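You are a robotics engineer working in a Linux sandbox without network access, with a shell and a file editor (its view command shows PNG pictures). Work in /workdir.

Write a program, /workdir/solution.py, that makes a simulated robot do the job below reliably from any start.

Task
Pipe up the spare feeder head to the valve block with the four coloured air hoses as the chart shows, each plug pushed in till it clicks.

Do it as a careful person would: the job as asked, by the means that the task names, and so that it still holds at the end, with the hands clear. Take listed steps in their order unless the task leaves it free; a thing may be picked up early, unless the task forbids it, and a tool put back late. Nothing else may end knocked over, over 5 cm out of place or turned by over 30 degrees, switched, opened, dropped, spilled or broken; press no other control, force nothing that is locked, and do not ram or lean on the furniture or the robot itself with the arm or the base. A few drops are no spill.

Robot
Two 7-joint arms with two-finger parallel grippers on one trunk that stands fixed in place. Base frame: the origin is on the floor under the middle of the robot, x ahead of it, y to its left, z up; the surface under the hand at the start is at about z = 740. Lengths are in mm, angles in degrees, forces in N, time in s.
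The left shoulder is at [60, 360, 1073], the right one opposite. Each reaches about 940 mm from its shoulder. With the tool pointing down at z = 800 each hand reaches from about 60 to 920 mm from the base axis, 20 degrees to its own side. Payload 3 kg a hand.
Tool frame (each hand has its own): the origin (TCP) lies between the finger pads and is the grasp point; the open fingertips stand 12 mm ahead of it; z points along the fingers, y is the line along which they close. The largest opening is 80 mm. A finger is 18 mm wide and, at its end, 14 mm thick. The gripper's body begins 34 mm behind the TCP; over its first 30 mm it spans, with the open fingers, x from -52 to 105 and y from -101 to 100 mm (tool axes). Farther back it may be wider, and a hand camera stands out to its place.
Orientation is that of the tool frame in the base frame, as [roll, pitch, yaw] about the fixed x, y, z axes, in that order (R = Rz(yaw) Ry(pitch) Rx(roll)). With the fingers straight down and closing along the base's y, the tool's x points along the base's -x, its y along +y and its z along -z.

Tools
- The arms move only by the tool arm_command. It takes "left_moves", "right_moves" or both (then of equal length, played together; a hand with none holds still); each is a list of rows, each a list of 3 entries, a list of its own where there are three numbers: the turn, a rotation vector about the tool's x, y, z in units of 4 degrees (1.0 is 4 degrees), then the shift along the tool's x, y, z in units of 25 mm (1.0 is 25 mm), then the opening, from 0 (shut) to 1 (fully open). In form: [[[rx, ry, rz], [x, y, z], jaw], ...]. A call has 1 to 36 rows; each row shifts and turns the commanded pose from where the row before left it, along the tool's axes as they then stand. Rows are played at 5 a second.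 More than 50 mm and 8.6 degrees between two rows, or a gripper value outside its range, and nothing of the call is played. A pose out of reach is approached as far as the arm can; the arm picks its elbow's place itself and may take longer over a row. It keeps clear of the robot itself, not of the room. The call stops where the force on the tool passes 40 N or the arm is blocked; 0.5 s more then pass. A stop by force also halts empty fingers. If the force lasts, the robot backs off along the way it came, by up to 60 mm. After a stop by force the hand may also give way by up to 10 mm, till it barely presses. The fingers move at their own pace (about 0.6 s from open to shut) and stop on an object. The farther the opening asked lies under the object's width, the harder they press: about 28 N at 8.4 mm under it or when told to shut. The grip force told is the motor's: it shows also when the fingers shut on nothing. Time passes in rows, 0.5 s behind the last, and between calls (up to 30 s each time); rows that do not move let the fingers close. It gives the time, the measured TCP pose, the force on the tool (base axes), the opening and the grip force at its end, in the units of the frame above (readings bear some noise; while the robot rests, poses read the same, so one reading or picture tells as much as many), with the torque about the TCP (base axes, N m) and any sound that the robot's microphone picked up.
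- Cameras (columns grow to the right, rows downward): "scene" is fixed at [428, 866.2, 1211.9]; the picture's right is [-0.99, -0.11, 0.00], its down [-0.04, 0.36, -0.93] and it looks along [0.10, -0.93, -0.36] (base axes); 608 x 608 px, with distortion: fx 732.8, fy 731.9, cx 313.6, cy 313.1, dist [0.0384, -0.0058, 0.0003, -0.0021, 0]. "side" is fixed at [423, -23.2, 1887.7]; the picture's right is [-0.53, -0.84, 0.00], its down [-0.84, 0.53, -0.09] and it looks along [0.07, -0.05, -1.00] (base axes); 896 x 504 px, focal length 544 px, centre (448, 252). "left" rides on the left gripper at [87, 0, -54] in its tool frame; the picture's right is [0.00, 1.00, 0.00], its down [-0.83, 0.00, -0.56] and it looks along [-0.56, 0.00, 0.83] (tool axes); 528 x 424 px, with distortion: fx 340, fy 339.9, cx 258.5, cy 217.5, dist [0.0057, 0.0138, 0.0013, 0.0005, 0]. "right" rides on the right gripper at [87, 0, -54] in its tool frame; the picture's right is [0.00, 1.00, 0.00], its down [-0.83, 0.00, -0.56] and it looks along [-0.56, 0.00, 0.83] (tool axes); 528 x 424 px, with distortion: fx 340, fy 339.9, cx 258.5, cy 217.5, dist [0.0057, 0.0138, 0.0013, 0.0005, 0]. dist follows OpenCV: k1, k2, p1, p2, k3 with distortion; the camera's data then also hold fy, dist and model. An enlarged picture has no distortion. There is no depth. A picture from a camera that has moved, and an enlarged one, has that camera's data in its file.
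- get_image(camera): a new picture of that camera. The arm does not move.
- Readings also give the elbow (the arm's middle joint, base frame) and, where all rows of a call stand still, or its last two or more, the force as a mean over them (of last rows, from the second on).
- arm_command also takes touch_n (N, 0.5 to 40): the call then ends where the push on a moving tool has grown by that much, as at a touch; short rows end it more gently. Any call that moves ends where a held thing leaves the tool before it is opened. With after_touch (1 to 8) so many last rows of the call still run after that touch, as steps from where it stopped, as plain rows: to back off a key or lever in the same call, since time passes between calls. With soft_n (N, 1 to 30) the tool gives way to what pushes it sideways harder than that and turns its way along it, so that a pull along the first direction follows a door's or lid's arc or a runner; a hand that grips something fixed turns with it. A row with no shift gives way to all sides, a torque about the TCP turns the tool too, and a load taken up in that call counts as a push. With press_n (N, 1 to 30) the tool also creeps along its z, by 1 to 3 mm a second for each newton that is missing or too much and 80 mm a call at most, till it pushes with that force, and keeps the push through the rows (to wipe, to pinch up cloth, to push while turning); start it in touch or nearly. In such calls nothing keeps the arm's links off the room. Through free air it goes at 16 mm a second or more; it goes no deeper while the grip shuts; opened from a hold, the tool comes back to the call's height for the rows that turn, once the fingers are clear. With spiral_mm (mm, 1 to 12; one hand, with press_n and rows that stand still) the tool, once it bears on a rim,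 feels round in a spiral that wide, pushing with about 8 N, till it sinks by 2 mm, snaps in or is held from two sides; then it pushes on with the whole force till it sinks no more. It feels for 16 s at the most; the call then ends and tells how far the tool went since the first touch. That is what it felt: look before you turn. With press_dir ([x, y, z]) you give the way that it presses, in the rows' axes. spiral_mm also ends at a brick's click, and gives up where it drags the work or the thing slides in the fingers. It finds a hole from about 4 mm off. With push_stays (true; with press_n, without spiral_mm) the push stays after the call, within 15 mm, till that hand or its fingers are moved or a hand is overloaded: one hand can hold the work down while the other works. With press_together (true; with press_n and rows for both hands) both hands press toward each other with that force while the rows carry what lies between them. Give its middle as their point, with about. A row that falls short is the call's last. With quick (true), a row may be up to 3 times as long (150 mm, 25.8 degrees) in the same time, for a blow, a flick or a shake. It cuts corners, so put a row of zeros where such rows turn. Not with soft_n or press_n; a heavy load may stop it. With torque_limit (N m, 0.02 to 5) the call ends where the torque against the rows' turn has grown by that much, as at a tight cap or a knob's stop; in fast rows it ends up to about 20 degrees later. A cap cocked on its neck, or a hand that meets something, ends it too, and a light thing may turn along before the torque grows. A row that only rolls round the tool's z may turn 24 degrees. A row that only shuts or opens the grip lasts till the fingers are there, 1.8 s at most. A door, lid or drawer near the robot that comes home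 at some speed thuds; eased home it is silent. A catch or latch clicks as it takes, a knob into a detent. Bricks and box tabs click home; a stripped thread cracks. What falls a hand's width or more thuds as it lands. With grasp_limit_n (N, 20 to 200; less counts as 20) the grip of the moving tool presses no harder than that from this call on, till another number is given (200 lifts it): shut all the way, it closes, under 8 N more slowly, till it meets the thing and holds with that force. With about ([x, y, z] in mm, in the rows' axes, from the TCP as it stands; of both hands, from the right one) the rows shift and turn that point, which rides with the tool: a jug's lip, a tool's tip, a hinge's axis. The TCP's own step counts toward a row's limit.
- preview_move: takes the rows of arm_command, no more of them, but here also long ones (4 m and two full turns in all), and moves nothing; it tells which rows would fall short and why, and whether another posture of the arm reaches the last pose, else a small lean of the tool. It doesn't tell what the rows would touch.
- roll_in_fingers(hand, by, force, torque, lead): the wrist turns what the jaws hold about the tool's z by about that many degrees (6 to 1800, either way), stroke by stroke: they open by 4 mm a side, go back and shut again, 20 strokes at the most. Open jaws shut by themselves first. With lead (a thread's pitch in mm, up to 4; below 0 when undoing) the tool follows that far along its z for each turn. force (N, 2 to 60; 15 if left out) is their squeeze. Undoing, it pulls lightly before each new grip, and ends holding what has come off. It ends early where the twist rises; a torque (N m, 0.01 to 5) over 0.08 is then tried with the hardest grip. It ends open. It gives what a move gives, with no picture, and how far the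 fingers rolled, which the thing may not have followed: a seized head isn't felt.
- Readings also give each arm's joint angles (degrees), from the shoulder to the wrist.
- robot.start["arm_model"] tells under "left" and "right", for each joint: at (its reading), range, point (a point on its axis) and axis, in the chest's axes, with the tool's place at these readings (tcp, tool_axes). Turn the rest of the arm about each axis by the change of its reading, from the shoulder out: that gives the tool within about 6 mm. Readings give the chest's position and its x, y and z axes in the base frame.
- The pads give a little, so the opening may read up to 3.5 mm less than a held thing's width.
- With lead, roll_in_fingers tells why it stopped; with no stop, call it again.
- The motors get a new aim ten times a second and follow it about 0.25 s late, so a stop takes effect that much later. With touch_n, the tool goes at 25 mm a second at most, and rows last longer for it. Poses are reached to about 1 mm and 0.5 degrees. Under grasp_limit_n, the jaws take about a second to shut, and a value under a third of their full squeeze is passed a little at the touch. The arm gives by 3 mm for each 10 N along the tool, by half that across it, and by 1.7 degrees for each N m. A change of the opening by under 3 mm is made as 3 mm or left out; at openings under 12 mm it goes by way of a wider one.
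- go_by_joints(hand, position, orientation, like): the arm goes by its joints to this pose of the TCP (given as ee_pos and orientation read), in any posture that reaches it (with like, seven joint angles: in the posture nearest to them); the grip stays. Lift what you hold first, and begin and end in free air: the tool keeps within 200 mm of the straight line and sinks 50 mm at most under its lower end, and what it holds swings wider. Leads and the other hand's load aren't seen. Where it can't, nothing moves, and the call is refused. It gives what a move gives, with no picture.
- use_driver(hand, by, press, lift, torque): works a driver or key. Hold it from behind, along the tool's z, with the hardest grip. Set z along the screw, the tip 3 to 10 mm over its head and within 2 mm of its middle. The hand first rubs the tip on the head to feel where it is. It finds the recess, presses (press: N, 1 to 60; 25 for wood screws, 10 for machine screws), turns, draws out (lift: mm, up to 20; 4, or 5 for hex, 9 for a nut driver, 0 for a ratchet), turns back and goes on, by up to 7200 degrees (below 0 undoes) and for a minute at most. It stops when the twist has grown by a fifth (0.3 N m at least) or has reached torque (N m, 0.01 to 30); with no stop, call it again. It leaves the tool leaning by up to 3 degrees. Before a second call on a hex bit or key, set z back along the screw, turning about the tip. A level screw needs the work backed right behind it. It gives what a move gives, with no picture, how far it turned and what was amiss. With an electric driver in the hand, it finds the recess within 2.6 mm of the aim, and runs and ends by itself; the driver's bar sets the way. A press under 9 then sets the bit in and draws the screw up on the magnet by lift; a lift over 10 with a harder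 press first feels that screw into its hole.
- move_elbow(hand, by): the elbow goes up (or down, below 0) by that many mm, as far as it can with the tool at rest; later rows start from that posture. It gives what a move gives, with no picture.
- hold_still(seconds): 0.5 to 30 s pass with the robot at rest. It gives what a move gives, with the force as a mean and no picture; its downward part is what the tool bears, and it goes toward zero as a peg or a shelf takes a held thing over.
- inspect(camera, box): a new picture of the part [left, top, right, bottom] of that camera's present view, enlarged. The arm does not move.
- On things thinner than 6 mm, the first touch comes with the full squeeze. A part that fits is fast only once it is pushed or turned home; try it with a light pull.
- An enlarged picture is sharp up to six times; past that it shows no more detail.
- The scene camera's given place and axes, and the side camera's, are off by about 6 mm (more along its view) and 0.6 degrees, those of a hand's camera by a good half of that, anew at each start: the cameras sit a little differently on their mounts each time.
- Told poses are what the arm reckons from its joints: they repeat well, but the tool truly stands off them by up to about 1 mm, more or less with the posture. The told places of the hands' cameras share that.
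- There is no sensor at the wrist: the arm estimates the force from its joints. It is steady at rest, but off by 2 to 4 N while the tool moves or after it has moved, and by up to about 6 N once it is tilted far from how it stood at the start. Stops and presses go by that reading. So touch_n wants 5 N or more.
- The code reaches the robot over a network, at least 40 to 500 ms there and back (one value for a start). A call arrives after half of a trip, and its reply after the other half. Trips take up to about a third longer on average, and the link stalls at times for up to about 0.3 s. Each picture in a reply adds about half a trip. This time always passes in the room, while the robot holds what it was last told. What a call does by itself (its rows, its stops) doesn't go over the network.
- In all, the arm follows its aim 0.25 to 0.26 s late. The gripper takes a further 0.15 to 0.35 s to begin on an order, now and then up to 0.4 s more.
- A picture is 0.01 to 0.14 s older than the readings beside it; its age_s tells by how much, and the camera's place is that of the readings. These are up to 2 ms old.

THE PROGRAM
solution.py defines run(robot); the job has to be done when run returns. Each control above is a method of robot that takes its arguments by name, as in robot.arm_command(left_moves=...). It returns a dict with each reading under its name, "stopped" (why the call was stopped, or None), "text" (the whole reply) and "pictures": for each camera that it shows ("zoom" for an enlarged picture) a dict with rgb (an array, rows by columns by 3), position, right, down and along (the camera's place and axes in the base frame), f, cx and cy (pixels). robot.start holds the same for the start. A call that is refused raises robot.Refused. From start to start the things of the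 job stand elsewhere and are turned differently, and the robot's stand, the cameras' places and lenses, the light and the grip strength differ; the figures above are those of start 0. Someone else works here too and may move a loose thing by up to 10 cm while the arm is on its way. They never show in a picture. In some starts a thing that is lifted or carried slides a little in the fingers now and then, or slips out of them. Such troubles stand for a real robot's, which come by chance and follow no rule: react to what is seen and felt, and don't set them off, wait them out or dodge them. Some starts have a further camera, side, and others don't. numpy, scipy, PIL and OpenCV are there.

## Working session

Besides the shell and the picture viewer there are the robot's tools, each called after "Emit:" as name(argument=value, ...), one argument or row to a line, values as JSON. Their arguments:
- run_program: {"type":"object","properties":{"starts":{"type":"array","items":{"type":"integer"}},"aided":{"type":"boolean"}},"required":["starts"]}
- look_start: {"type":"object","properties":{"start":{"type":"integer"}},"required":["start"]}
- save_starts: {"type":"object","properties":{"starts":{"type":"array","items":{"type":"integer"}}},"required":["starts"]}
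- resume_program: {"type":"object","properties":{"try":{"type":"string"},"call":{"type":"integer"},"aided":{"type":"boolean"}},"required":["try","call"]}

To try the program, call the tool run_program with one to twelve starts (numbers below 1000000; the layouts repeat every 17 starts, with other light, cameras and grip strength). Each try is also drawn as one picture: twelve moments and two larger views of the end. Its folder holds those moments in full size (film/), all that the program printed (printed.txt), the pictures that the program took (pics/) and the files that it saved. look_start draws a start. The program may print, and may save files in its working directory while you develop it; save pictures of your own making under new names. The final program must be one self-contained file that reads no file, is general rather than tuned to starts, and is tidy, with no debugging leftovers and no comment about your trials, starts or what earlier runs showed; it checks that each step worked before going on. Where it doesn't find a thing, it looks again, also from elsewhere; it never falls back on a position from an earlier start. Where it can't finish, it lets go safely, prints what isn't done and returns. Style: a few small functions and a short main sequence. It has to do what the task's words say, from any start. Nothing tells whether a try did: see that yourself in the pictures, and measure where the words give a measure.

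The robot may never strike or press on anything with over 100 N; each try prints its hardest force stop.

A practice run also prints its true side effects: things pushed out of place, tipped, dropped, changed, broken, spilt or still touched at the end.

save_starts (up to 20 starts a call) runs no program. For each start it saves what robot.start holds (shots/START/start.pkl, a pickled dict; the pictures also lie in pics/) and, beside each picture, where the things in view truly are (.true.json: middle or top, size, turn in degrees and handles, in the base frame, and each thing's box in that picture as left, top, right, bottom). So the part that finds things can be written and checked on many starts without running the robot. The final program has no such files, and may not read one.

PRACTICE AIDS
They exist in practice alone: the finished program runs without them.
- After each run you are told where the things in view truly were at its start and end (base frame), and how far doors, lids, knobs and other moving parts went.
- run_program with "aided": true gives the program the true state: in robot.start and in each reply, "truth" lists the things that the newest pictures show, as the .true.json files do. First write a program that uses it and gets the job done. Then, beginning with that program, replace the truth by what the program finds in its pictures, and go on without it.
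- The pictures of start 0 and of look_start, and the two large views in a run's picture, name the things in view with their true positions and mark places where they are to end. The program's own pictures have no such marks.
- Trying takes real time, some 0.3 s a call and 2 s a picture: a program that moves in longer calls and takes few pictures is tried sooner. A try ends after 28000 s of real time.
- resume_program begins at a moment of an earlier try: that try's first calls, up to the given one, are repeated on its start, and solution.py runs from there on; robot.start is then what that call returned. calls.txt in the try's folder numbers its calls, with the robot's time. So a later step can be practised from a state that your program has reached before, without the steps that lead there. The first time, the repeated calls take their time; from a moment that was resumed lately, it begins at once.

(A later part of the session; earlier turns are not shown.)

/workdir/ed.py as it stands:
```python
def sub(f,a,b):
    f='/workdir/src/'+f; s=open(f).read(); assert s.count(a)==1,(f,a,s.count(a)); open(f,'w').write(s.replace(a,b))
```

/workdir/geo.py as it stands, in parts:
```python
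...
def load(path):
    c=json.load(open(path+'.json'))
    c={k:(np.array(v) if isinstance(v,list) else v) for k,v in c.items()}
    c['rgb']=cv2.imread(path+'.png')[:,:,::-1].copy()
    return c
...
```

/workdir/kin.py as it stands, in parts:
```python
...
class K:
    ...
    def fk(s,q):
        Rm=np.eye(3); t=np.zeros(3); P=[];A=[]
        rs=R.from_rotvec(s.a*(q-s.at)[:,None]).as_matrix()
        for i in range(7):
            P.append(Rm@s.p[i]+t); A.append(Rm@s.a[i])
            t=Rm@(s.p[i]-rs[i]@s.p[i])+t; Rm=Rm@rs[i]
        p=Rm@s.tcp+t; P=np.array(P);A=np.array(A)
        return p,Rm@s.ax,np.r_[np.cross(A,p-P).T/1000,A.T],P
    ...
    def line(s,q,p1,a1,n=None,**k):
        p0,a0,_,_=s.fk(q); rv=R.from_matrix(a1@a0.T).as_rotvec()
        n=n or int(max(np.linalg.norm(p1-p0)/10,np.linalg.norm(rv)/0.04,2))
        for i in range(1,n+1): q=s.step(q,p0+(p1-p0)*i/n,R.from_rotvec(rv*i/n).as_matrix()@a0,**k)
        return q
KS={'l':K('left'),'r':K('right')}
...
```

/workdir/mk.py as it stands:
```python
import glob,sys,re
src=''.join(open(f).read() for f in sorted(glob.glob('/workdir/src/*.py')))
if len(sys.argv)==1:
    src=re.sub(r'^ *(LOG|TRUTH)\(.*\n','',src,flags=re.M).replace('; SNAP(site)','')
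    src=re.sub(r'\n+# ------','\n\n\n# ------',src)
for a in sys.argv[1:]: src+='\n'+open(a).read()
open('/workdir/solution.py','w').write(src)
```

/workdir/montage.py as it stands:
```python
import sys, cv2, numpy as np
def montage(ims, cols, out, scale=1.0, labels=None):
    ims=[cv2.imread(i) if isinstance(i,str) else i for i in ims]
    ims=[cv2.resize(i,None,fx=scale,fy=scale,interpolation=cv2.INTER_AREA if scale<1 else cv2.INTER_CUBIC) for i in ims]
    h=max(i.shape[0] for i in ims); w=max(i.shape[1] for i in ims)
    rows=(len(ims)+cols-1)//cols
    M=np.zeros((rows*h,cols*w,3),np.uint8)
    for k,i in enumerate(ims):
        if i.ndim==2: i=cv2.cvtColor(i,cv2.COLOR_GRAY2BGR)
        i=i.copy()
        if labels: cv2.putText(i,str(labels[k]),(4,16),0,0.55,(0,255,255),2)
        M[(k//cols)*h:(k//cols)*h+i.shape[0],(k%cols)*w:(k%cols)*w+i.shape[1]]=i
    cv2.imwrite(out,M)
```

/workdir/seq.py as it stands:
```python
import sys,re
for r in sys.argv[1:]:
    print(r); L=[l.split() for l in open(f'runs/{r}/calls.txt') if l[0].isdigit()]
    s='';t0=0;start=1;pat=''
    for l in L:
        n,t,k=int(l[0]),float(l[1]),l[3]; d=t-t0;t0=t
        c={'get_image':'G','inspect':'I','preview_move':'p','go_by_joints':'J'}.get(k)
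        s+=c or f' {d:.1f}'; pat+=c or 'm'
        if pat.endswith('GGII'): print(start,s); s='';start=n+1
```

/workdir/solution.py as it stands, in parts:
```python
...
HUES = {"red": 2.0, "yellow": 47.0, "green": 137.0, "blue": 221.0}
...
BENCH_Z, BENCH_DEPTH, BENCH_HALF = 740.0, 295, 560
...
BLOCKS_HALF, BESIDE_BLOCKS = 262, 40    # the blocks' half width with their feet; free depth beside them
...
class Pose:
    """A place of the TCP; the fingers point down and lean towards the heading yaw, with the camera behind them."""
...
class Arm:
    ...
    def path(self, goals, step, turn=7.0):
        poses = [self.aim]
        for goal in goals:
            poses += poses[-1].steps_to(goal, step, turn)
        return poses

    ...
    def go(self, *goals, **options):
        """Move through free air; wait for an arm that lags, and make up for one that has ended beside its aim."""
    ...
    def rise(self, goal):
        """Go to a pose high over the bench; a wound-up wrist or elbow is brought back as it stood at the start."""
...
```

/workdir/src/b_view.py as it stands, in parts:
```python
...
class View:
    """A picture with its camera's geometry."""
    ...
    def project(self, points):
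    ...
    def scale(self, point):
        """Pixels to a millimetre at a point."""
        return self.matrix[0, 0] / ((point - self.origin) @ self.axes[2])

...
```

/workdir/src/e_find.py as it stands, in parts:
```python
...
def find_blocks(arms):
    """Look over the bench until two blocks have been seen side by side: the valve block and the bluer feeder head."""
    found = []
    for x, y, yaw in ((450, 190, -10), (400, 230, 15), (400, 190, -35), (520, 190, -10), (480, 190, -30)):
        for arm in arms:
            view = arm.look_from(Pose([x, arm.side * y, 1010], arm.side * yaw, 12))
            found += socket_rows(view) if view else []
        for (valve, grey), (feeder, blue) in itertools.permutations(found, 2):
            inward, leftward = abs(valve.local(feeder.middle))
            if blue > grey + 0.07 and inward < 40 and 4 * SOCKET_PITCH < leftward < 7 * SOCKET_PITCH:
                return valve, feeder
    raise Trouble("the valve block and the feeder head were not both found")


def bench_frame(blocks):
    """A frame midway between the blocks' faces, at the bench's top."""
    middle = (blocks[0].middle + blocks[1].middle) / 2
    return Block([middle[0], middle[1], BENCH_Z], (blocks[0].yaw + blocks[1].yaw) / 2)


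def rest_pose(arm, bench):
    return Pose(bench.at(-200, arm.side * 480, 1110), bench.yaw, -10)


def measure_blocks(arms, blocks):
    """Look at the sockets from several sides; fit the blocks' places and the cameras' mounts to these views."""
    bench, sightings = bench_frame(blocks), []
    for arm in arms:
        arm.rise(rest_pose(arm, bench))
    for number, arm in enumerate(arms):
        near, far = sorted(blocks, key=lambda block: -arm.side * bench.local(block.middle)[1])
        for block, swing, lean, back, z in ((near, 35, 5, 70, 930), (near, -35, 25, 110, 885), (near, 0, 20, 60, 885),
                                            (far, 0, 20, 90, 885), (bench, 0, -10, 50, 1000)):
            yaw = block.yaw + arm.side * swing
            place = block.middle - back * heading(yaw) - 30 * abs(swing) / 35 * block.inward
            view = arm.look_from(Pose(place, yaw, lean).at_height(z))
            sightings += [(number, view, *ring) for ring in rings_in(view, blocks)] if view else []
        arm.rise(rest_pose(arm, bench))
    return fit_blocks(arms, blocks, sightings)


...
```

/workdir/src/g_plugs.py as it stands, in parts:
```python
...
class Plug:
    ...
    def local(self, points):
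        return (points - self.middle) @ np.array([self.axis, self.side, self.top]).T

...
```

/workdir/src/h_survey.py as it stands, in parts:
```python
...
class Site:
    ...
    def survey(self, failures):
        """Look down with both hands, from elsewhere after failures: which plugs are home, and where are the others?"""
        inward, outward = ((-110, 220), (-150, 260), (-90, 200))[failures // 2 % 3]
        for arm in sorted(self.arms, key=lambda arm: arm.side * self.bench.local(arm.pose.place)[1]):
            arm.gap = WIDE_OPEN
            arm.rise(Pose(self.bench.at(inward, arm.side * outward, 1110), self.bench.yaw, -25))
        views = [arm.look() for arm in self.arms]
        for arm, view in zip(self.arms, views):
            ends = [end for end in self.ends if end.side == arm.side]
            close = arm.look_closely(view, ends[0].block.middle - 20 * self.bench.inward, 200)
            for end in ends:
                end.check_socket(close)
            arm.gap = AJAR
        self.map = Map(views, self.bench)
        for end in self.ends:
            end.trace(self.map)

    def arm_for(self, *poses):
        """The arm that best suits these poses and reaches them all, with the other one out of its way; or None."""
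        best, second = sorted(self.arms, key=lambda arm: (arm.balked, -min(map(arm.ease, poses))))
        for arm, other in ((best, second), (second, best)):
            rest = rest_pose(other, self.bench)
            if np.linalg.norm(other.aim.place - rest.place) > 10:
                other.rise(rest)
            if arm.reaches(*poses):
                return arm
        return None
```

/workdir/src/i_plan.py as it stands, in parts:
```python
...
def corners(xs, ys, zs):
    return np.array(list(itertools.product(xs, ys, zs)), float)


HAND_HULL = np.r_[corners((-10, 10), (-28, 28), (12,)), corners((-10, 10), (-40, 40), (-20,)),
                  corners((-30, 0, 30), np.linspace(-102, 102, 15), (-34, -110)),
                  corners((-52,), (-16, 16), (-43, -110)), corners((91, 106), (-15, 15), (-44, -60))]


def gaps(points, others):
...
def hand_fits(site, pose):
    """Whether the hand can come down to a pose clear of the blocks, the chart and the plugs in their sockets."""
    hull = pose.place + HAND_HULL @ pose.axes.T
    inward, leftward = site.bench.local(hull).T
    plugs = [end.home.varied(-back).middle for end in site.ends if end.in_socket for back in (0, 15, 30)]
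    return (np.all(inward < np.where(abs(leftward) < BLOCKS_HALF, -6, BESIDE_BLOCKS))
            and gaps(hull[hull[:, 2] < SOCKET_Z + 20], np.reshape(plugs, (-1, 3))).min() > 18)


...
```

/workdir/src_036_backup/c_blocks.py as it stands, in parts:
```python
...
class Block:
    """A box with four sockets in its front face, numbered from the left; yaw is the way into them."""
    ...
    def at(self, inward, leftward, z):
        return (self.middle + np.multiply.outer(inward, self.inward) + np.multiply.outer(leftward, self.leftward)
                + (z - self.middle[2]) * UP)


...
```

View /workdir/runs/048_start517/film.png

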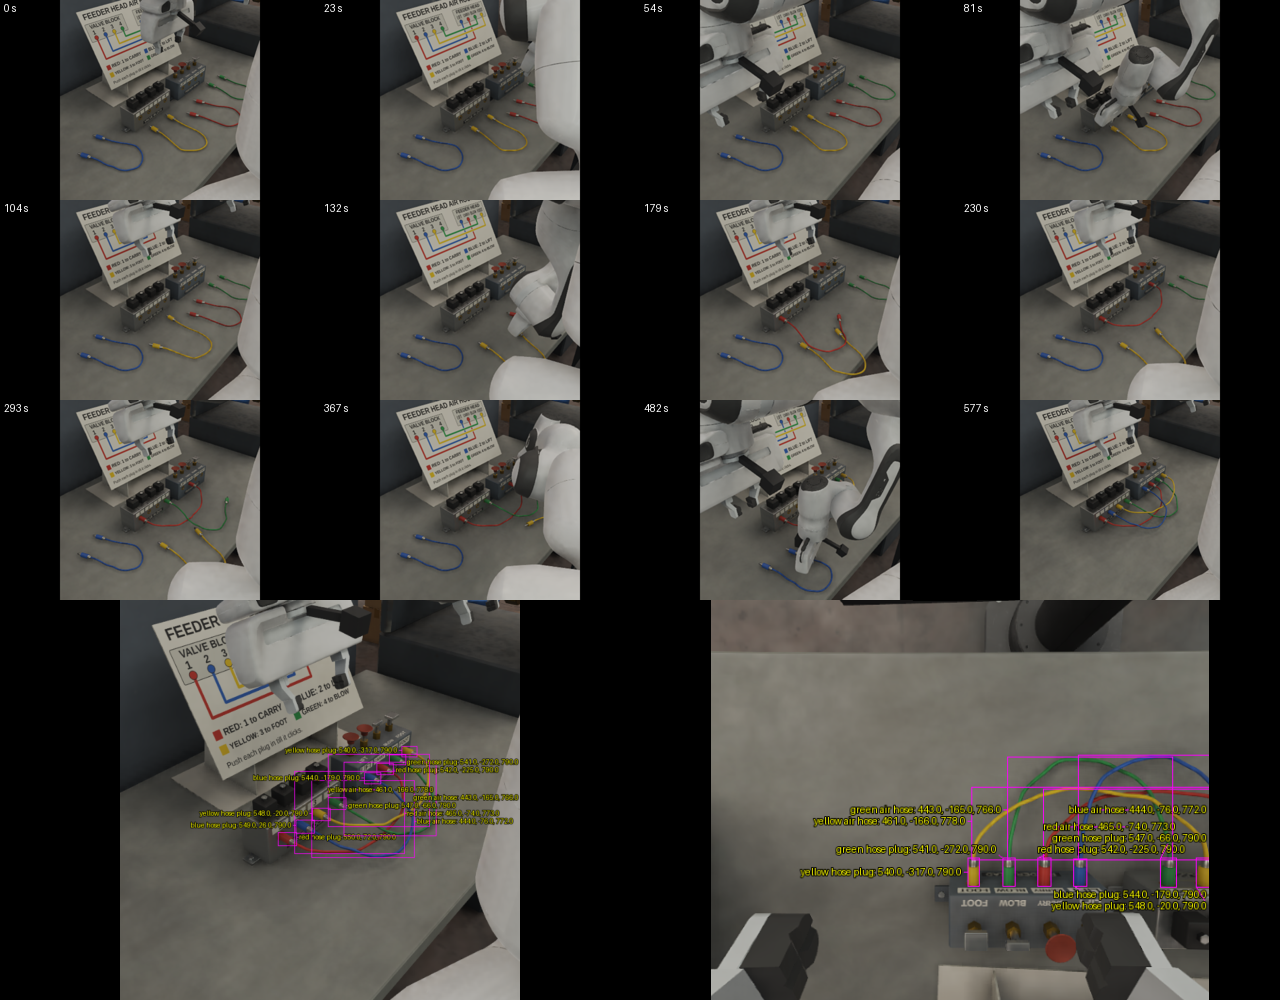

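```bash
cd /workdir; python3 seq.py 048_start517; cat kin.py; ls shots | tr '\n' ' '
```

```text
048_start517
1 p 2.0Gp 2.6G 2.3 3.2p 3.4Gp 3.2Gp 2.2Gp 2.4Gp 2.0G 3.7p 3.4Gp 3.4Gp 2.6Gp 2.4Gp 2.0G 3.7J 2.8p 3.6G 3.8 2.4 2.4J 1.3GGII
55  3.2p 3.4GI 1.7GI 1.3 2.8 1.2 5.0 1.6 1.8 1.4 1.3 3.6 2.4GGII
77  3.2p 2.5GI 1.7GI 1.3 2.8 1.5 6.8 1.6 1.2 1.4 1.8 1.8 1.3 2.4 2.4GGII
101  3.0p 2.6GI 1.7GI 1.3 3.0 1.4 5.0 1.5GI 1.5 5.3 0.8 1.4 1.4 1.1 2.2 2.4GGII
128  2.9p 2.8GI 1.6GI 1.2 2.9 1.4 4.0 1.4GI 1.6 9.6 1.2 1.2 1.3 1.2 1.2 1.2 1.6 1.8 1.5 1.0 3.0 2.4GGII
161  3.0 1.8p 3.1 1.6 2.8 1.6 4.4 1.6 1.5 1.4 1.2 3.4 2.6GGII
179  2.9 1.8p 3.6GI 1.6GI 1.2 2.8 1.5 5.8 1.4GI 1.7 5.0 1.0 1.3 1.4 1.0 2.4 2.4GGII
207  2.8p 3.2GI 1.7GI 1.3 2.8 1.4 4.4 1.4GI 1.7 5.1 0.9 1.5 1.7 1.0 3.3J 1.2 2.4GGII
236  2.8 1.9p 2.4GI 1.7GI 1.3 2.8 1.4 5.8 1.4GI 1.6 5.0 0.8 1.2 1.5 1.0 3.4 2.6 1.8 1.8GGII
266  2.9p 3.6GI 1.6GI 1.3 2.8 1.4 4.6 1.4GI 1.7 4.5 0.8 1.4 1.4 1.0 2.4J 1.2 2.4GGII
295  3.0p 4.2 2.5 1.9 1.6 2.8 1.4 7.2 1.6 1.4 1.5 1.2 3.8 1.8 1.8 2.4GGII
316  2.9p 3.8 1.6 2.8 1.4 4.6 1.7 1.4 1.4 1.2 3.6 2.4GGII
333  2.8J 1.2p 2.2GI 1.7GI 1.3 2.8 1.4 6.2 1.4GI 1.7 4.4 0.8 1.4 1.4 1.1 2.8 2.4GGII
362  2.8p 5.1GI 1.7GI 1.5 2.8 1.4 4.8 1.4GI 1.6 4.7 0.9 1.2 1.4 1.0 2.2J 1.2 2.4GGII
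import pickle,re,glob,numpy as np
from scipy.spatial.transform import Rotation as R
S=pickle.load(open('/workdir/shots/0/start.pkl','rb'))
class K:
    def __init__(s,h):
        m=S['arm_model'][h]; s.at=np.radians(m['at']); s.p=np.array(m['point'])+[0,0,1073.1]; s.a=np.array(m['axis']); s.tcp=np.array(m['tcp'])+[0,0,1073.1]; s.ax=np.array(m['tool_axes']).T
        s.lim=np.radians(m['range'])
    def fk(s,q):
        Rm=np.eye(3); t=np.zeros(3); P=[];A=[]
        rs=R.from_rotvec(s.a*(q-s.at)[:,None]).as_matrix()
        for i in range(7):
            P.append(Rm@s.p[i]+t); A.append(Rm@s.a[i])
            t=Rm@(s.p[i]-rs[i]@s.p[i])+t; Rm=Rm@rs[i]
        p=Rm@s.tcp+t; P=np.array(P);A=np.array(A)
        return p,Rm@s.ax,np.r_[np.cross(A,p-P).T/1000,A.T],P
    def step(s,q,p,ax,w=None,pull=0,q0=None,it=3):
        for _ in range(it):
            pp,aa,J,_P=s.fk(q)
            e=np.r_[(p-pp)/1000,R.from_matrix(ax@aa.T).as_rotvec()]
            W=np.ones(7) if w is None else w.copy()
            for _ in range(3):
                Jp=(J*W).T@np.linalg.inv((J*W)@J.T+1e-5*np.eye(6))
                d=Jp@e
                if pull: z=pull*(q0-q)*(W>0); d+=z-Jp@(J@z)
                bad=((q+d<s.lim[:,0])|(q+d>s.lim[:,1]))&(W>0)
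                if not bad.any(): break
                W=W*(~bad)
            q=np.clip(q+d,*s.lim.T)
        return q
    def line(s,q,p1,a1,n=None,**k):
        p0,a0,_,_=s.fk(q); rv=R.from_matrix(a1@a0.T).as_rotvec()
        n=n or int(max(np.linalg.norm(p1-p0)/10,np.linalg.norm(rv)/0.04,2))
        for i in range(1,n+1): q=s.step(q,p0+(p1-p0)*i/n,R.from_rotvec(rv*i/n).as_matrix()@a0,**k)
        return q
KS={'l':K('left'),'r':K('right')}
def moves(f):
    last={}
    for l in open(f):
        m=re.match(r'# (\d+) [\d.]+ (l|r) (\d+) (.*?)(\[[-\d., ]+\]) (\[[-\d., ]+\]) F .*J (\[[-\d, ]+\])',l)
        if m:
            h=m.group(2); cur=(np.array(eval(m.group(5))),R.from_euler('xyz',eval(m.group(6)),degrees=True).as_matrix(),np.array(eval(m.group(7))))
            if h in last and 'hand' not in m.group(4): yield int(m.group(1)),h,int(m.group(3)),last[h],cur
            last[h]=cur
if __name__=='__main__':
    np.set_printoptions(precision=0,suppress=True,linewidth=200)
    for n,h,rows,a,b in moves('/workdir/runs/019_start7/log.txt'):
        if 150<n<205 and np.abs(a[2]-b[2]).max()>8:
            k=KS[h]; q=k.line(np.radians(a[2]),b[0],b[1])
            print(n,h,rows,a[2],'->',b[2],np.degrees(q)-b[2],k.fk(np.radians(b[2]))[0]-b[0])
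0 1 10 11 12 13 14 15 16 2 200 201 202 203 204 205 206 207 208 209 210 211 212 213 214 215 216 217 218 219 220 221 222 223 224 225 226 227 228 229 230 231 232 233 234 235 236 237 238 239 240 241 242 243 244 245 246 247 248 249 250 251 252 253 254 255 256 257 258 259 260 261 262 263 264 265 266 267 268 269 270 271 272 273 274 275 276 277 278 279 280 281 282 283 284 285 286 287 288 289 290 291 292 293 294 295 296 297 298 299 3 4 5 6 7 8 9 
```

```bash
cd /workdir && cat > null.py <<'E'
def run(robot):
    print(robot.start['stopped'])
    r=robot.hold_still(seconds=0.5)
    print([l for l in r['text'].splitlines() if any(k in l for k in ('ee_pos','orient','joint','elbow','contact'))])
E
cp null.py solution.py; python3 - <<'E'
import glob,cv2,os
from montage import montage
ims=[];lab=[]
for s in [7]+[s for s in range(200,300) if s%17==7]:
    for c in ('scene','side'):
        f=f'shots/{s}/pics/000_{c}.png'
        if os.path.exists(f):
            im=cv2.imread(f); k=500/max(im.shape[:2]); im=cv2.resize(im,None,fx=k,fy=k); im=cv2.copyMakeBorder(im,0,500-im.shape[0],0,500-im.shape[1],cv2.BORDER_CONSTANT); ims.append(im); lab.append(f'{s}{c}')
print(lab)
montage(ims[:2],2,'v/m.png',1,lab[:2])
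E
ls shots/{0..16}/pics/000_side.png 2>/dev/null
```

```text
['7scene', '7side', '211scene', '211side', '228scene', '228side', '245scene', '245side', '262scene', '262side', '279scene', '279side', '296scene', '296side']
shots/0/pics/000_side.png
shots/1/pics/000_side.png
shots/10/pics/000_side.png
shots/11/pics/000_side.png
shots/12/pics/000_side.png
shots/13/pics/000_side.png
shots/14/pics/000_side.png
shots/15/pics/000_side.png
shots/16/pics/000_side.png
shots/2/pics/000_side.png
shots/3/pics/000_side.png
shots/4/pics/000_side.png
shots/5/pics/000_side.png
shots/6/pics/000_side.png
shots/7/pics/000_side.png
shots/8/pics/000_side.png
shots/9/pics/000_side.png
```

Emit:
resume_program(
  try="048_start517",
  call=235,
)

```text
start 517: the program ran to its end; ended at 339 s after 1 calls; force stops 0; side effects: pressed on rewinder with the arm or base; picture: runs/049_start517/film.png
truly, at the start (base frame, mm): red air hose middle [360.0, -181.0, 743.0]; red hose plug middle [454.0, -106.0, 747.0], turned -73.0 degrees; red hose plug middle [480.0, -192.0, 747.0], turned -73.0 degrees; blue air hose middle [516.0, 210.0, 743.0]; blue hose plug middle [608.0, 287.0, 747.0], turned -72.0 degrees; blue hose plug middle [637.0, 202.0, 747.0], turned -72.0 degrees; yellow air hose middle [400.0, 11.0, 743.0]; yellow hose plug middle [514.0, 50.0, 747.0], turned -93.0 degrees; yellow hose plug middle [510.0, -39.0, 747.0], turned -93.0 degrees; green air hose middle [390.0, -371.0, 743.0]; green hose plug middle [504.0, -333.0, 747.0], turned -93.0 degrees; green hose plug middle [499.0, -422.0, 747.0], turned -93.0 degrees; hose chart middle [807.0, -167.0, 913.0], turned -94.0 degrees
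truly, at the end (base frame, mm): red air hose middle [465.0, -74.0, 774.0]; red hose plug middle [550.0, 72.0, 790.0], turned -91.0 degrees; red hose plug middle [542.0, -225.0, 790.0], turned -93.0 degrees; blue air hose middle [516.0, 210.0, 743.0]; blue hose plug middle [608.0, 287.0, 747.0], turned -72.0 degrees; blue hose plug middle [637.0, 202.0, 747.0], turned -72.0 degrees; yellow air hose middle [303.0, 57.0, 743.0]; yellow hose plug middle [437.0, 94.0, 748.0], turned -90.0 degrees; yellow hose plug middle [384.0, -37.0, 748.0], turned -114.0 degrees; green air hose middle [442.0, -166.0, 769.0]; green hose plug middle [547.0, -66.0, 790.0], turned -91.0 degrees; green hose plug middle [541.0, -272.0, 790.0], turned -91.0 degrees
None
['left_ee_pos: [449.8, 101.3, 1109.5]', 'left_orientation: [-179.9, -25.2, 178.5]', 'left_contact_force: [-1.4, 0.1, 0.2]', 'left_joint angles: [39.4, -1.4, -10.8, 112.3, 11.1, 91.7, 25.4]', 'left_elbow: [126.9, 325.0, 1390.9]', 'right_ee_pos: [436.8, -339.1, 1108.4]', 'right_orientation: [179.8, -25.4, 178.5]', 'right_contact_force: [0.1, 0.0, -0.1]', 'right_joint angles: [25.4, -16.0, -21.2, 126.7, -2.2, 93.4, 8.1]', 'right_elbow: [60.9, -393.1, 1398.0]']
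```

View /workdir/v/m.png

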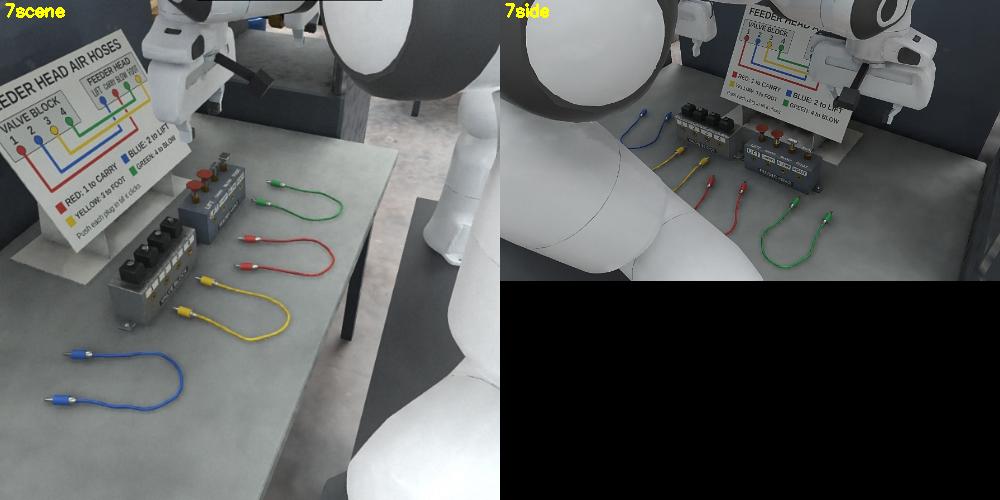

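Emit:
resume_program(
  try="048_start517",
  call=54,
)

```text
start 517: the program ran to its end; ended at 74 s after 1 calls; force stops 0; side effects: pressed on rewinder with the arm or base; picture: runs/050_start517/film.png
truly, at the start (base frame, mm): red air hose middle [360.0, -181.0, 743.0]; red hose plug middle [454.0, -106.0, 747.0], turned -73.0 degrees; red hose plug middle [480.0, -192.0, 747.0], turned -73.0 degrees; blue air hose middle [516.0, 210.0, 743.0]; blue hose plug middle [608.0, 287.0, 747.0], turned -72.0 degrees; blue hose plug middle [637.0, 202.0, 747.0], turned -72.0 degrees; yellow air hose middle [400.0, 11.0, 743.0]; yellow hose plug middle [514.0, 50.0, 747.0], turned -93.0 degrees; yellow hose plug middle [510.0, -39.0, 747.0], turned -93.0 degrees; green air hose middle [390.0, -371.0, 743.0]; green hose plug middle [504.0, -333.0, 747.0], turned -93.0 degrees; green hose plug middle [499.0, -422.0, 747.0], turned -93.0 degrees; hose chart middle [807.0, -167.0, 913.0], turned -94.0 degrees
truly, at the end (base frame, mm): red air hose middle [360.0, -181.0, 743.0]; red hose plug middle [454.0, -106.0, 747.0], turned -73.0 degrees; red hose plug middle [480.0, -192.0, 747.0], turned -73.0 degrees; blue air hose middle [516.0, 210.0, 743.0]; blue hose plug middle [608.0, 287.0, 747.0], turned -72.0 degrees; blue hose plug middle [637.0, 202.0, 747.0], turned -72.0 degrees; yellow air hose middle [400.0, 11.0, 743.0]; yellow hose plug middle [514.0, 50.0, 747.0], turned -93.0 degrees; yellow hose plug middle [510.0, -39.0, 747.0], turned -93.0 degrees; green air hose middle [390.0, -371.0, 743.0]; green hose plug middle [504.0, -333.0, 747.0], turned -93.0 degrees; green hose plug middle [499.0, -422.0, 747.0], turned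 -93.0 degrees
None
['left_ee_pos: [451.3, 101.3, 1109.6]', 'left_orientation: [-179.9, -24.9, 178.7]', 'left_contact_force: [-1.1, 0.3, -0.9]', 'left_joint angles: [12.9, -1.4, 15.5, 112.2, 11.5, 91.5, 25.0]', 'left_elbow: [124.9, 322.0, 1390.9]', 'right_ee_pos: [437.7, -338.9, 1109.9]', 'right_orientation: [-179.9, -25.1, 178.5]', 'right_contact_force: [1.6, -0.7, -0.4]', 'right_joint angles: [3.0, -14.9, -0.6, 126.5, 1.4, 93.4, 3.7]', 'right_elbow: [58.9, -361.1, 1400.0]']
```

Emit:
resume_program(
  try="048_start517",
  call=40,
)

```text
start 517: the program ran to its end; ended at 49 s after 1 calls; force stops 0; side effects: none; picture: runs/051_start517/film.png
truly, at the start (base frame, mm): red air hose middle [360.0, -181.0, 743.0]; red hose plug middle [454.0, -106.0, 747.0], turned -73.0 degrees; red hose plug middle [480.0, -192.0, 747.0], turned -73.0 degrees; blue air hose middle [516.0, 210.0, 743.0]; blue hose plug middle [608.0, 287.0, 747.0], turned -72.0 degrees; blue hose plug middle [637.0, 202.0, 747.0], turned -72.0 degrees; yellow air hose middle [400.0, 11.0, 743.0]; yellow hose plug middle [514.0, 50.0, 747.0], turned -93.0 degrees; yellow hose plug middle [510.0, -39.0, 747.0], turned -93.0 degrees; green air hose middle [390.0, -371.0, 743.0]; green hose plug middle [504.0, -333.0, 747.0], turned -93.0 degrees; green hose plug middle [499.0, -422.0, 747.0], turned -93.0 degrees; hose chart middle [807.0, -167.0, 913.0], turned -94.0 degrees
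truly, at the end (base frame, mm): red air hose middle [360.0, -181.0, 743.0]; red hose plug middle [454.0, -106.0, 747.0], turned -73.0 degrees; red hose plug middle [480.0, -192.0, 747.0], turned -73.0 degrees; blue air hose middle [516.0, 210.0, 743.0]; blue hose plug middle [608.0, 287.0, 747.0], turned -72.0 degrees; blue hose plug middle [637.0, 202.0, 747.0], turned -72.0 degrees; yellow air hose middle [400.0, 11.0, 743.0]; yellow hose plug middle [514.0, 50.0, 747.0], turned -93.0 degrees; yellow hose plug middle [510.0, -39.0, 747.0], turned -93.0 degrees; green air hose middle [390.0, -371.0, 743.0]; green hose plug middle [504.0, -333.0, 747.0], turned -93.0 degrees; green hose plug middle [499.0, -422.0, 747.0], turned -93.0 degrees
None
['left_ee_pos: [366.5, 362.5, 1108.9]', 'left_orientation: [-179.9, -10.0, 178.7]', 'left_contact_force: [-0.2, 0.4, 1.6]', 'left_joint angles: [-0.3, -39.0, 0.0, 147.4, -0.2, 81.6, -1.5]', 'left_elbow: [-74.9, 358.8, 1370.1]', 'right_ee_pos: [342.1, -596.8, 1108.2]', 'right_orientation: [179.9, -9.9, 178.7]', 'right_contact_force: [-0.7, 1.5, 0.8]', 'right_joint angles: [100.5, 35.9, -144.0, 139.7, 13.1, 77.9, -52.5]', 'right_elbow: [83.9, -222.1, 1368.0]']
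```

Emit:
resume_program(
  try="048_start517",
  call=41,
)

```text
start 517: the program ran to its end; ended at 52 s after 1 calls; force stops 0; side effects: pressed on rewinder with the arm or base; picture: runs/052_start517/film.png
truly, at the start (base frame, mm): red air hose middle [360.0, -181.0, 743.0]; red hose plug middle [454.0, -106.0, 747.0], turned -73.0 degrees; red hose plug middle [480.0, -192.0, 747.0], turned -73.0 degrees; blue air hose middle [516.0, 210.0, 743.0]; blue hose plug middle [608.0, 287.0, 747.0], turned -72.0 degrees; blue hose plug middle [637.0, 202.0, 747.0], turned -72.0 degrees; yellow air hose middle [400.0, 11.0, 743.0]; yellow hose plug middle [514.0, 50.0, 747.0], turned -93.0 degrees; yellow hose plug middle [510.0, -39.0, 747.0], turned -93.0 degrees; green air hose middle [390.0, -371.0, 743.0]; green hose plug middle [504.0, -333.0, 747.0], turned -93.0 degrees; green hose plug middle [499.0, -422.0, 747.0], turned -93.0 degrees; hose chart middle [807.0, -167.0, 913.0], turned -94.0 degrees
truly, at the end (base frame, mm): red air hose middle [360.0, -181.0, 743.0]; red hose plug middle [454.0, -106.0, 747.0], turned -73.0 degrees; red hose plug middle [480.0, -192.0, 747.0], turned -73.0 degrees; blue air hose middle [516.0, 210.0, 743.0]; blue hose plug middle [608.0, 287.0, 747.0], turned -72.0 degrees; blue hose plug middle [637.0, 202.0, 747.0], turned -72.0 degrees; yellow air hose middle [400.0, 11.0, 743.0]; yellow hose plug middle [514.0, 50.0, 747.0], turned -93.0 degrees; yellow hose plug middle [510.0, -39.0, 747.0], turned -93.0 degrees; green air hose middle [390.0, -371.0, 743.0]; green hose plug middle [504.0, -333.0, 747.0], turned -93.0 degrees; green hose plug middle [499.0, -422.0, 747.0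], turned -93.0 degrees
stopped (right hand): the arm was blocked (hand on something outside); the commanded pose is now the measured one
['left_ee_pos: [365.9, 364.2, 1108.4]', 'left_orientation: [-179.9, -9.9, 178.7]', 'left_contact_force: [0.1, 0.9, 2.6]', 'left_joint angles: [-0.3, -39.1, -0.1, 147.4, -0.3, 81.6, -1.6]', 'left_elbow: [-74.9, 358.8, 1369.9]', 'right_ee_pos: [249.4, -573.4, 1068.0]', 'right_orientation: [170.0, -59.2, 161.2]', 'right_contact_force: [-0.3, -2.2, -0.9]', 'right_joint angles: [61.3, 23.5, -106.4, 130.7, -1.7, 112.4, -34.0]', 'right_elbow: [179.8, -306.0, 1372.0]']
```

```bash
cd /workdir && python3 mk.py; sed -n 36,44p runs/048_start517/calls.txt; python3 - <<'E'
import pickle,numpy as np
np.set_printoptions(precision=0,suppress=True,linewidth=200)
J={h:[] for h in ('left','right')}
for s in list(range(17))+list(range(200,300)):
    S=pickle.load(open(f'shots/{s}/start.pkl','rb'))
    for h in J: J[h].append(S[h+'_joint angles'])
for h in J: print(h,np.min(J[h],0),np.max(J[h],0))
print(S['arm_model']['left']['range'])
E
```

```text
36 42.0 s get_image
37 42.2 s preview_move
38 44.2 s arm_command
39 44.3 s get_image
40 48.0 s arm_command
41 50.8 s go_by_joints
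42 53.6 s arm_command
43 54.2 s preview_move
44 57.8 s arm_command
left [-13. -30.  -4.  82.  -3.  54. -12.] [ 35.  28.  10. 148.   4.  76.  42.]
right [-16. -48.  -3.  86.  -3.  54. -16.] [ 33.  19.  10. 156.   3.  78.  40.]
[[-164.0, 164.0], [-99.0, 99.0], [-164.0, 164.0], [6.0, 174.0], [-164.0, 164.0], [-33.0, 179.0], [-209.0, 119.0]]
```

```bash
cd /workdir && cat > t53.py <<'E'
from kin import *
np.set_printoptions(precision=0,suppress=True,linewidth=200)
k=KS['r']; q0=np.radians([100.5,35.9,-144,139.7,13.1,77.9,-52.5]); p,a,_,_=k.fk(q0)
q1=k.line(np.radians([3.,-20,3,130,0,70,5]),p,a); print(np.degrees(q1))
for t in np.linspace(0,1,11):
    pp,aa,_,P=k.fk(q0+t*(q1-q0)); print(round(t,1),np.degrees(q0+t*(q1-q0)),pp,R.from_matrix(aa).as_euler('xyz',degrees=True),P[5])
print(k.fk(np.radians([61.3,23.5,-106.4,130.7,-1.7,112.4,-34]))[3][5])
# all logged joint moves
out=[]
for f in glob.glob('runs/0[234]*/log.txt'):
    last={}
    for l in open(f):
        m=re.match(r'# (\d+) [\d.]+ (l|r) (\d+) (\{.*\})? ?(\[[-\d., ]+\]) (\[[-\d., ]+\]) F .*J (\[[-\d, ]+\])',l)
        if m:
            h=m.group(2); q=np.radians(eval(m.group(7)))
            if m.group(4) and 'like' in m.group(4):
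                ps=np.array([KS[h].fk(last[h]+t*(q-last[h]))[0] for t in np.linspace(0,1,11)])
                d=ps-np.linspace(ps[0],ps[-1],11); i=np.linalg.norm(d,axis=1).argmax()
                out.append((np.linalg.norm(d[i]),f[5:-8],m.group(1),h,ps[-1],d[i],np.degrees(last[h]),'stopped' in l))
            last[h]=q
out.sort(key=lambda o:-o[0]); print(len(out),np.percentile([o[0] for o in out],[10,50,75,90,100]))
for o in out[:14]: print(*o[1:])
E
python3 t53.py; python3 - <<'E'
import glob,cv2,os
from montage import montage
ims=[];lab=[]
for s in (211,228,245,262,279,296):
    im=cv2.resize(cv2.imread(f'shots/{s}/pics/000_side.png'),(448,252)); ims.append(im); lab.append(str(s))
montage(ims,3,'v/m.png',1,lab)
E
```

```text
[-13. -30. -21. 140. -15.  79. -25.]
0.0 [ 101.   36. -144.  140.   13.   78.  -53.] [ 342. -597. 1109.] [180. -10. 179.] [ 327. -527. 1322.]
0.1 [  89.   29. -132.  140.   10.   78.  -50.] [ 332. -608. 1050.] [176. -20. 177.] [ 351. -555. 1268.]
0.2 [  78.   23. -119.  140.    7.   78.  -47.] [ 320. -608. 1000.] [171. -27. 178.] [ 364. -578. 1218.]
0.3 [  66.   16. -107.  140.    5.   78.  -44.] [ 312. -601.  962.] [ 166.  -31. -180.] [ 369. -593. 1179.]
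0.4 [ 55.   9. -95. 140.   2.  78. -41.] [ 310. -589.  938.] [ 160.  -33. -176.] [ 371. -601. 1154.]
0.5 [ 44.   3. -82. 140.  -1.  78. -39.] [ 316. -578.  931.] [ 157.  -31. -174.] [ 370. -604. 1148.]
0.6 [ 32.  -4. -70. 140.  -4.  78. -36.] [ 326. -571.  940.] [ 156.  -28. -172.] [ 367. -604. 1159.]
0.7 [ 21. -11. -58. 140.  -7.  78. -33.] [ 338. -572.  965.] [ 158.  -24. -173.] [ 359. -602. 1187.]
0.8 [ 10. -17. -46. 140. -10.  78. -30.] [ 347. -578. 1004.] [ 163.  -19. -174.] [ 345. -597. 1228.]
0.9 [ -2. -24. -33. 140. -13.  79. -28.] [ 349. -588. 1053.] [ 170.  -14. -177.] [ 325. -584. 1277.]
1.0 [-13. -30. -21. 140. -15.  79. -25.] [ 342. -597. 1109.] [180. -10. 179.] [ 300. -560. 1326.]
[ 391. -609. 1239.]
211 [  0.  18.  38. 187. 220.]
027_start109 320 r [ 437. -343. 1107.] [152. 142.  72.] [ 64.  16. -15. 118. 132. -32. -90.] False
034_start314 347 r [ 459. -387. 1106.] [172. 111.  72.] [ 57.  21. -22. 112. 136. -31. -94.] False
020_start23 41 r [ 338. -463. 1112.] [ -51.   22. -209.] [ 121.   51. -147.  148.   19.   86.  -42.] False
045_start414 43 r [ 339. -459. 1112.] [ -53.   23. -206.] [ 122.   51. -147.  149.   19.   86.  -41.] False
034_start312 25 l [ 331.  501. 1110.] [ -47.  -29. -207.] [ 114.   49. -147.  148.   17.   84.  -47.] False
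045_start416 339 r [ 465. -381. 1112.] [166. 115.  69.] [ 59.  22. -24. 112. 135. -30. -92.] False
027_start108 23 l [ 331.  501. 1110.] [ -46.  -28. -206.] [ 113.   49. -146.  147.   18.   85.  -48.] False
020_start23 23 l [ 327.  501. 1114.] [ -47.  -28. -205.] [ 114.   49. -147.  148.   17.   85.  -47.] False
045_start414 25 l [ 330.  499. 1107.] [ -49.  -22. -202.] [ 114.   49. -147.  147.   17.   84.  -47.] False
020_start25 273 r [ 466. -381. 1107.] [163. 109.  57.] [ 64.  23. -29. 112. 134. -28. -90.] False
024_start65 23 l [ 336.  548. 1109.] [ -36.  -22. -196.] [ 105.   43. -145.  143.   16.   82.  -47.] False
024_start48 23 l [ 345.  559. 1113.] [173. -72. -62.] [ 157.   10. -141.  142.  158.  -16. -138.] False
027_start108 179 l [ 423.  243. 1108.] [ -61.  -39. -180.] [-74.  66. 115. 124. -34. 108.  63.] False
020_start1 23 l [ 339.  567. 1109.] [ -33.  -21. -189.] [ 105.   40. -145.  142.   15.   80.  -49.] False
```

View /workdir/v/m.png

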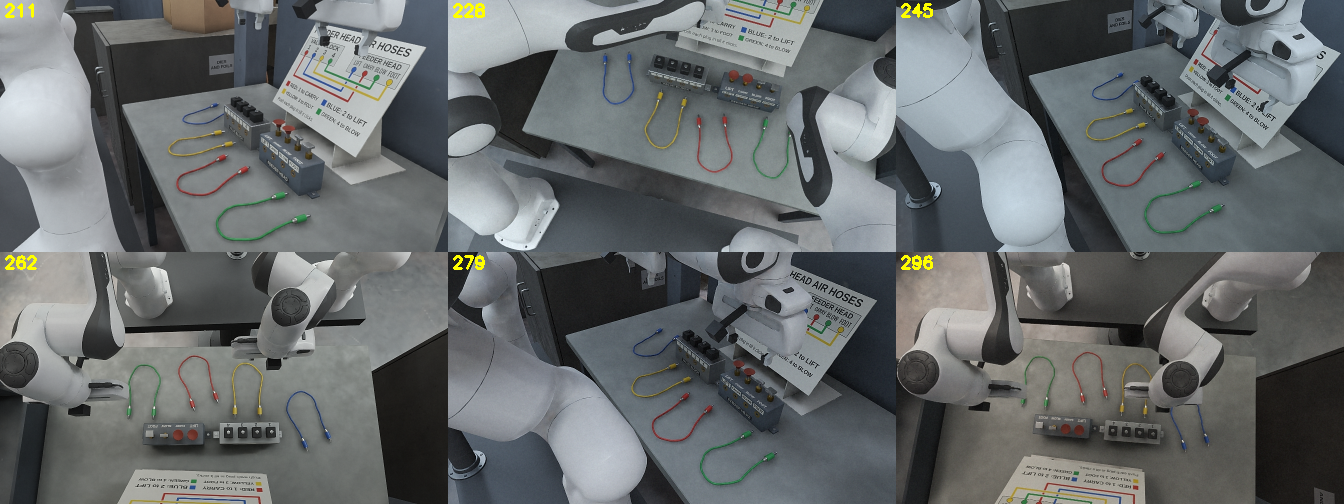

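```bash
cd /workdir && cat > t54.py <<'E'
from dev import *
cal={}
for f in glob.glob('runs/0[234]*/cal.pkl'):
    s=int(f.split('start')[1].split('/')[0]); cal[s%17]=bench_frame([Block(*b) for b in pickle.load(open(f,'rb'))['blocks']])
for k in sorted(cal): print(k,cal[k].middle,round(cal[k].yaw),end=' | ')
C=[]
for s in list(range(17))+list(range(200,300)):
    for c in('scene','side'):
        f=f'shots/{s}/pics/000_{c}'
        if os.path.exists(f+'.png'):
            v=View(load(f)); b=cal[s%17]; p=b.at(-200,-600,1150)
            uv=v.project(p)/v.size
            if v.scale(p)>0 and b.local(v.origin)[1]>0: C.append((min(uv.min(),1-uv.max()),s,c))
C.sort(reverse=True); print(C[:8]); ims=[]
for _,s,c in C[:6]:
    f=f'shots/{s}/pics/000_{c}'; v=View(load(f)); b=cal[s%17]; im=cv2.imread(f+'.png')
    for z in (740,940,1140): cv2.line(im,*[tuple(v.project(b.at(i,-580,z)).astype(int)) for i in(-300,0)],(0,255,255),1)
    k=600/max(im.shape[:2]); im=cv2.resize(im,None,fx=k,fy=k)[:400]; ims.append(cv2.copyMakeBorder(im,0,400-im.shape[0],0,600-im.shape[1],cv2.BORDER_CONSTANT))
montage(ims,2,'v/m.png',0.9,[f'{s}{c}' for _,s,c in C[:6]])
E
python3 t54.py
```

```text
0 [663.1 -57.3 740. ] -12 | 1 [567.2  95.6 740. ] 3 | 2 [635.1 161.2 740. ] 11 | 3 [655.9 115.  740. ] 8 | 4 [704.4  -7.7 740. ] -14 | 5 [701.5  28.1 740. ] 4 | 6 [535.2  24.5 740. ] 1 | 7 [ 554.7 -121.9  740. ] -1 | 8 [ 621.2 -193.1  740. ] -13 | 9 [747.3  39.5 740. ] 10 | 10 [673.4 -33.7 740. ] -4 | 11 [644.4 -45.8 740. ] -5 | 12 [673.9  32.5 740. ] 14 | 13 [770.4  17.6 740. ] 11 | 14 [583.3  95.1 740. ] 5 | 15 [660.1  34.9 740. ] 13 | 16 [668.8  18.5 740. ] -5 | [(np.float64(0.20016144008247522), 205, 'scene'), (np.float64(0.19564634153808305), 288, 'scene'), (np.float64(0.14498892125604057), 224, 'scene'),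 (np.float64(0.14023685166313776), 289, 'scene'), (np.float64(0.13554562328107733), 297, 'scene'), (np.float64(0.12819964330884936), 280, 'scene'), (np.float64(0.1278673784044704), 275, 'scene'), (np.float64(0.12177250060376185), 242, 'scene')]
```

View /workdir/v/m.png

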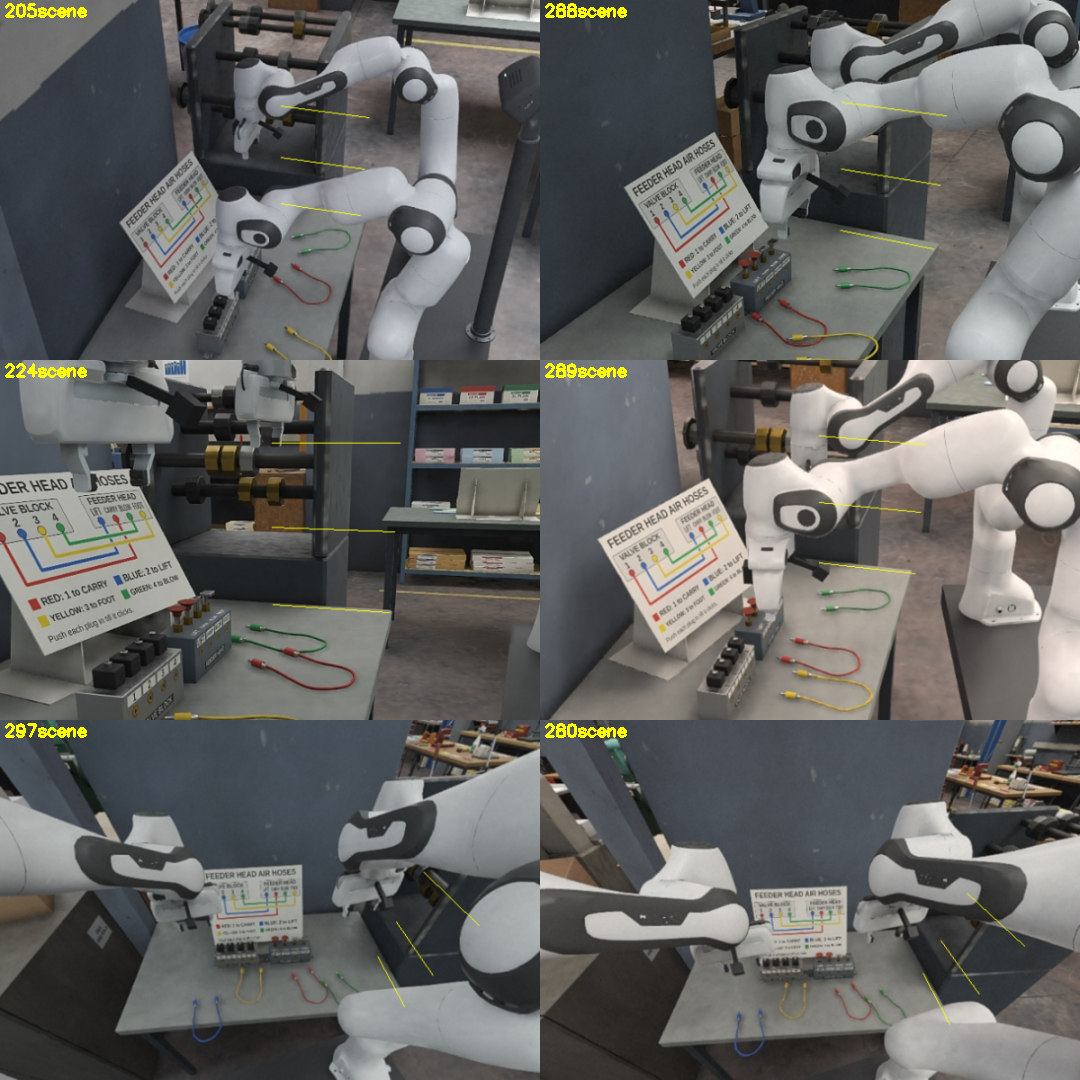

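```bash
cd /workdir && python3 - <<'E'
from ed import sub
sub('e_find.py','''def rest_pose(arm, bench):
    return Pose(bench.at(-200, arm.side * 480, 1110), bench.yaw, -10)
''','''def overview(arm, bench, inward=-110, outward=220):
    """A pose with free air all round, from which an arm's camera sees its half of the bench."""
    return Pose(bench.at(inward, arm.side * outward, 1110), bench.yaw, -25)


def park(arm, bench):
    """Take a raised hand out of the other one's way, keeping well inside the bench's ends."""
    pose = Pose(bench.at(-200, arm.side * 410, 1250), bench.yaw, -10)
    if np.linalg.norm(arm.aim.place - pose.place) > 10:
        with contextlib.suppress(Trouble):
            arm.go(pose, rest=2)
''')
sub('e_find.py','''    for arm in arms:
        arm.rise(rest_pose(arm, bench))
''','''    for arm in arms:
        park(arm, bench)
''')
sub('e_find.py','''        arm.rise(rest_pose(arm, bench))
    return fit''','''        arm.rise(overview(arm, bench))
        park(arm, bench)
    return fit''')
sub('e_find.py','''        arm.rise(rest_pose(arm, bench))
        if colours:
            return {colour: (colours[:4].index(colour), colours[4:].index(colour)) for colour in HUES}
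''','''        arm.rise(overview(arm, bench))
        if colours:
            return {colour: (colours[:4].index(colour), colours[4:].index(colour)) for colour in HUES}
        park(arm, bench)
''')
sub('h_survey.py',"arm.rise(Pose(self.bench.at(inward, arm.side * outward, 1110), self.bench.yaw, -25))","arm.rise(overview(arm, self.bench, inward, outward))")
sub('h_survey.py','''            rest = rest_pose(other, self.bench)
            if np.linalg.norm(other.aim.place - rest.place) > 10:
                other.rise(rest)
''','''            park(other, self.bench)
''')
sub('i_plan.py','''    """Whether the hand can come down to a pose clear of the blocks, the chart and the plugs in their sockets."""
    hull = pose.place + HAND_HULL @ pose.axes.T
''','''    """Whether the hand can come down to a pose within the bench's ends, clear of blocks, chart and seated plugs."""
    hull, wrist = pose.place + HAND_HULL @ pose.axes.T, pose.place - WRIST_BACK * pose.axes[:, 2]
''')
sub('i_plan.py','''    return (np.all(inward < np.where(abs(leftward) < BLOCKS_HALF, -6, BESIDE_BLOCKS))
''','''    return (max(abs(leftward).max(), abs(site.bench.local(wrist)[1]) + WRIST_RADIUS) < BENCH_HALF
            and np.all(inward < np.where(abs(leftward) < BLOCKS_HALF, -6, BESIDE_BLOCKS))
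''')
sub('i_plan.py','''corners((91, 106), (-15, 15), (-44, -60))]
''','''corners((91, 106), (-15, 15), (-44, -60))]
WRIST_BACK, WRIST_RADIUS = 280.0, 75.0
''')
E
grep -n rest_pose src/*.py *.py | grep -vE "^(t[0-9]|final|solution|exp)"; python3 mk.py; awk 'length>120' solution.py; grep -hE "^(CONNECT|SHIFT)" runs/0{27,33,45}_*/log.txt | python3 -c "
import sys,re
v=[]
for l in sys.stdin:
    for m in re.finditer(r'\[ *([-\d.]+) +([-\d.]+) *\] (-?\d+)',l): v.append((abs(float(m.group(2))),m.group(0)))
print([b for a,b in sorted(v)[-12:]])"; python3 mk.py wrap.py
```

```text
src/f_chart.py:25:        arm.rise(rest_pose(arm, bench))
src/h_survey.py:148:            rest = rest_pose(other, self.bench)
['[-117.  -308.2] -6', '[-117.3 -308.6] -11', '[ -94.4 -310.3] -16', '[ -76.6 -314.9] -16', '[ -75.8 -315.1] -13', '[-103.2  315.4] -27', '[-104.3  315.4] -28', '[-34.3 353.2] -36', '[-33.2 353.4] -34', '[ -28.1 -354.9] 11', '[ -27.4 -355.4] 9', '[ -27.3 -355.5] 11']Traceback (most recent call last):
  File "<stdin>", line 25, in <module>
  File "/workdir/ed.py", line 2, in sub
    f='/workdir/src/'+f; s=open(f).read(); assert s.count(a)==1,(f,a,s.count(a)); open(f,'w').write(s.replace(a,b))
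                                                  ^^^^^^^^^^^^^
AssertionError: ('/workdir/src/e_find.py', '        arm.rise(rest_pose(arm, bench))\n        if colours:\n            return {colour: (colours[:4].index(colour), colours[4:].index(colour)) for colour in HUES}\n', 0)
```

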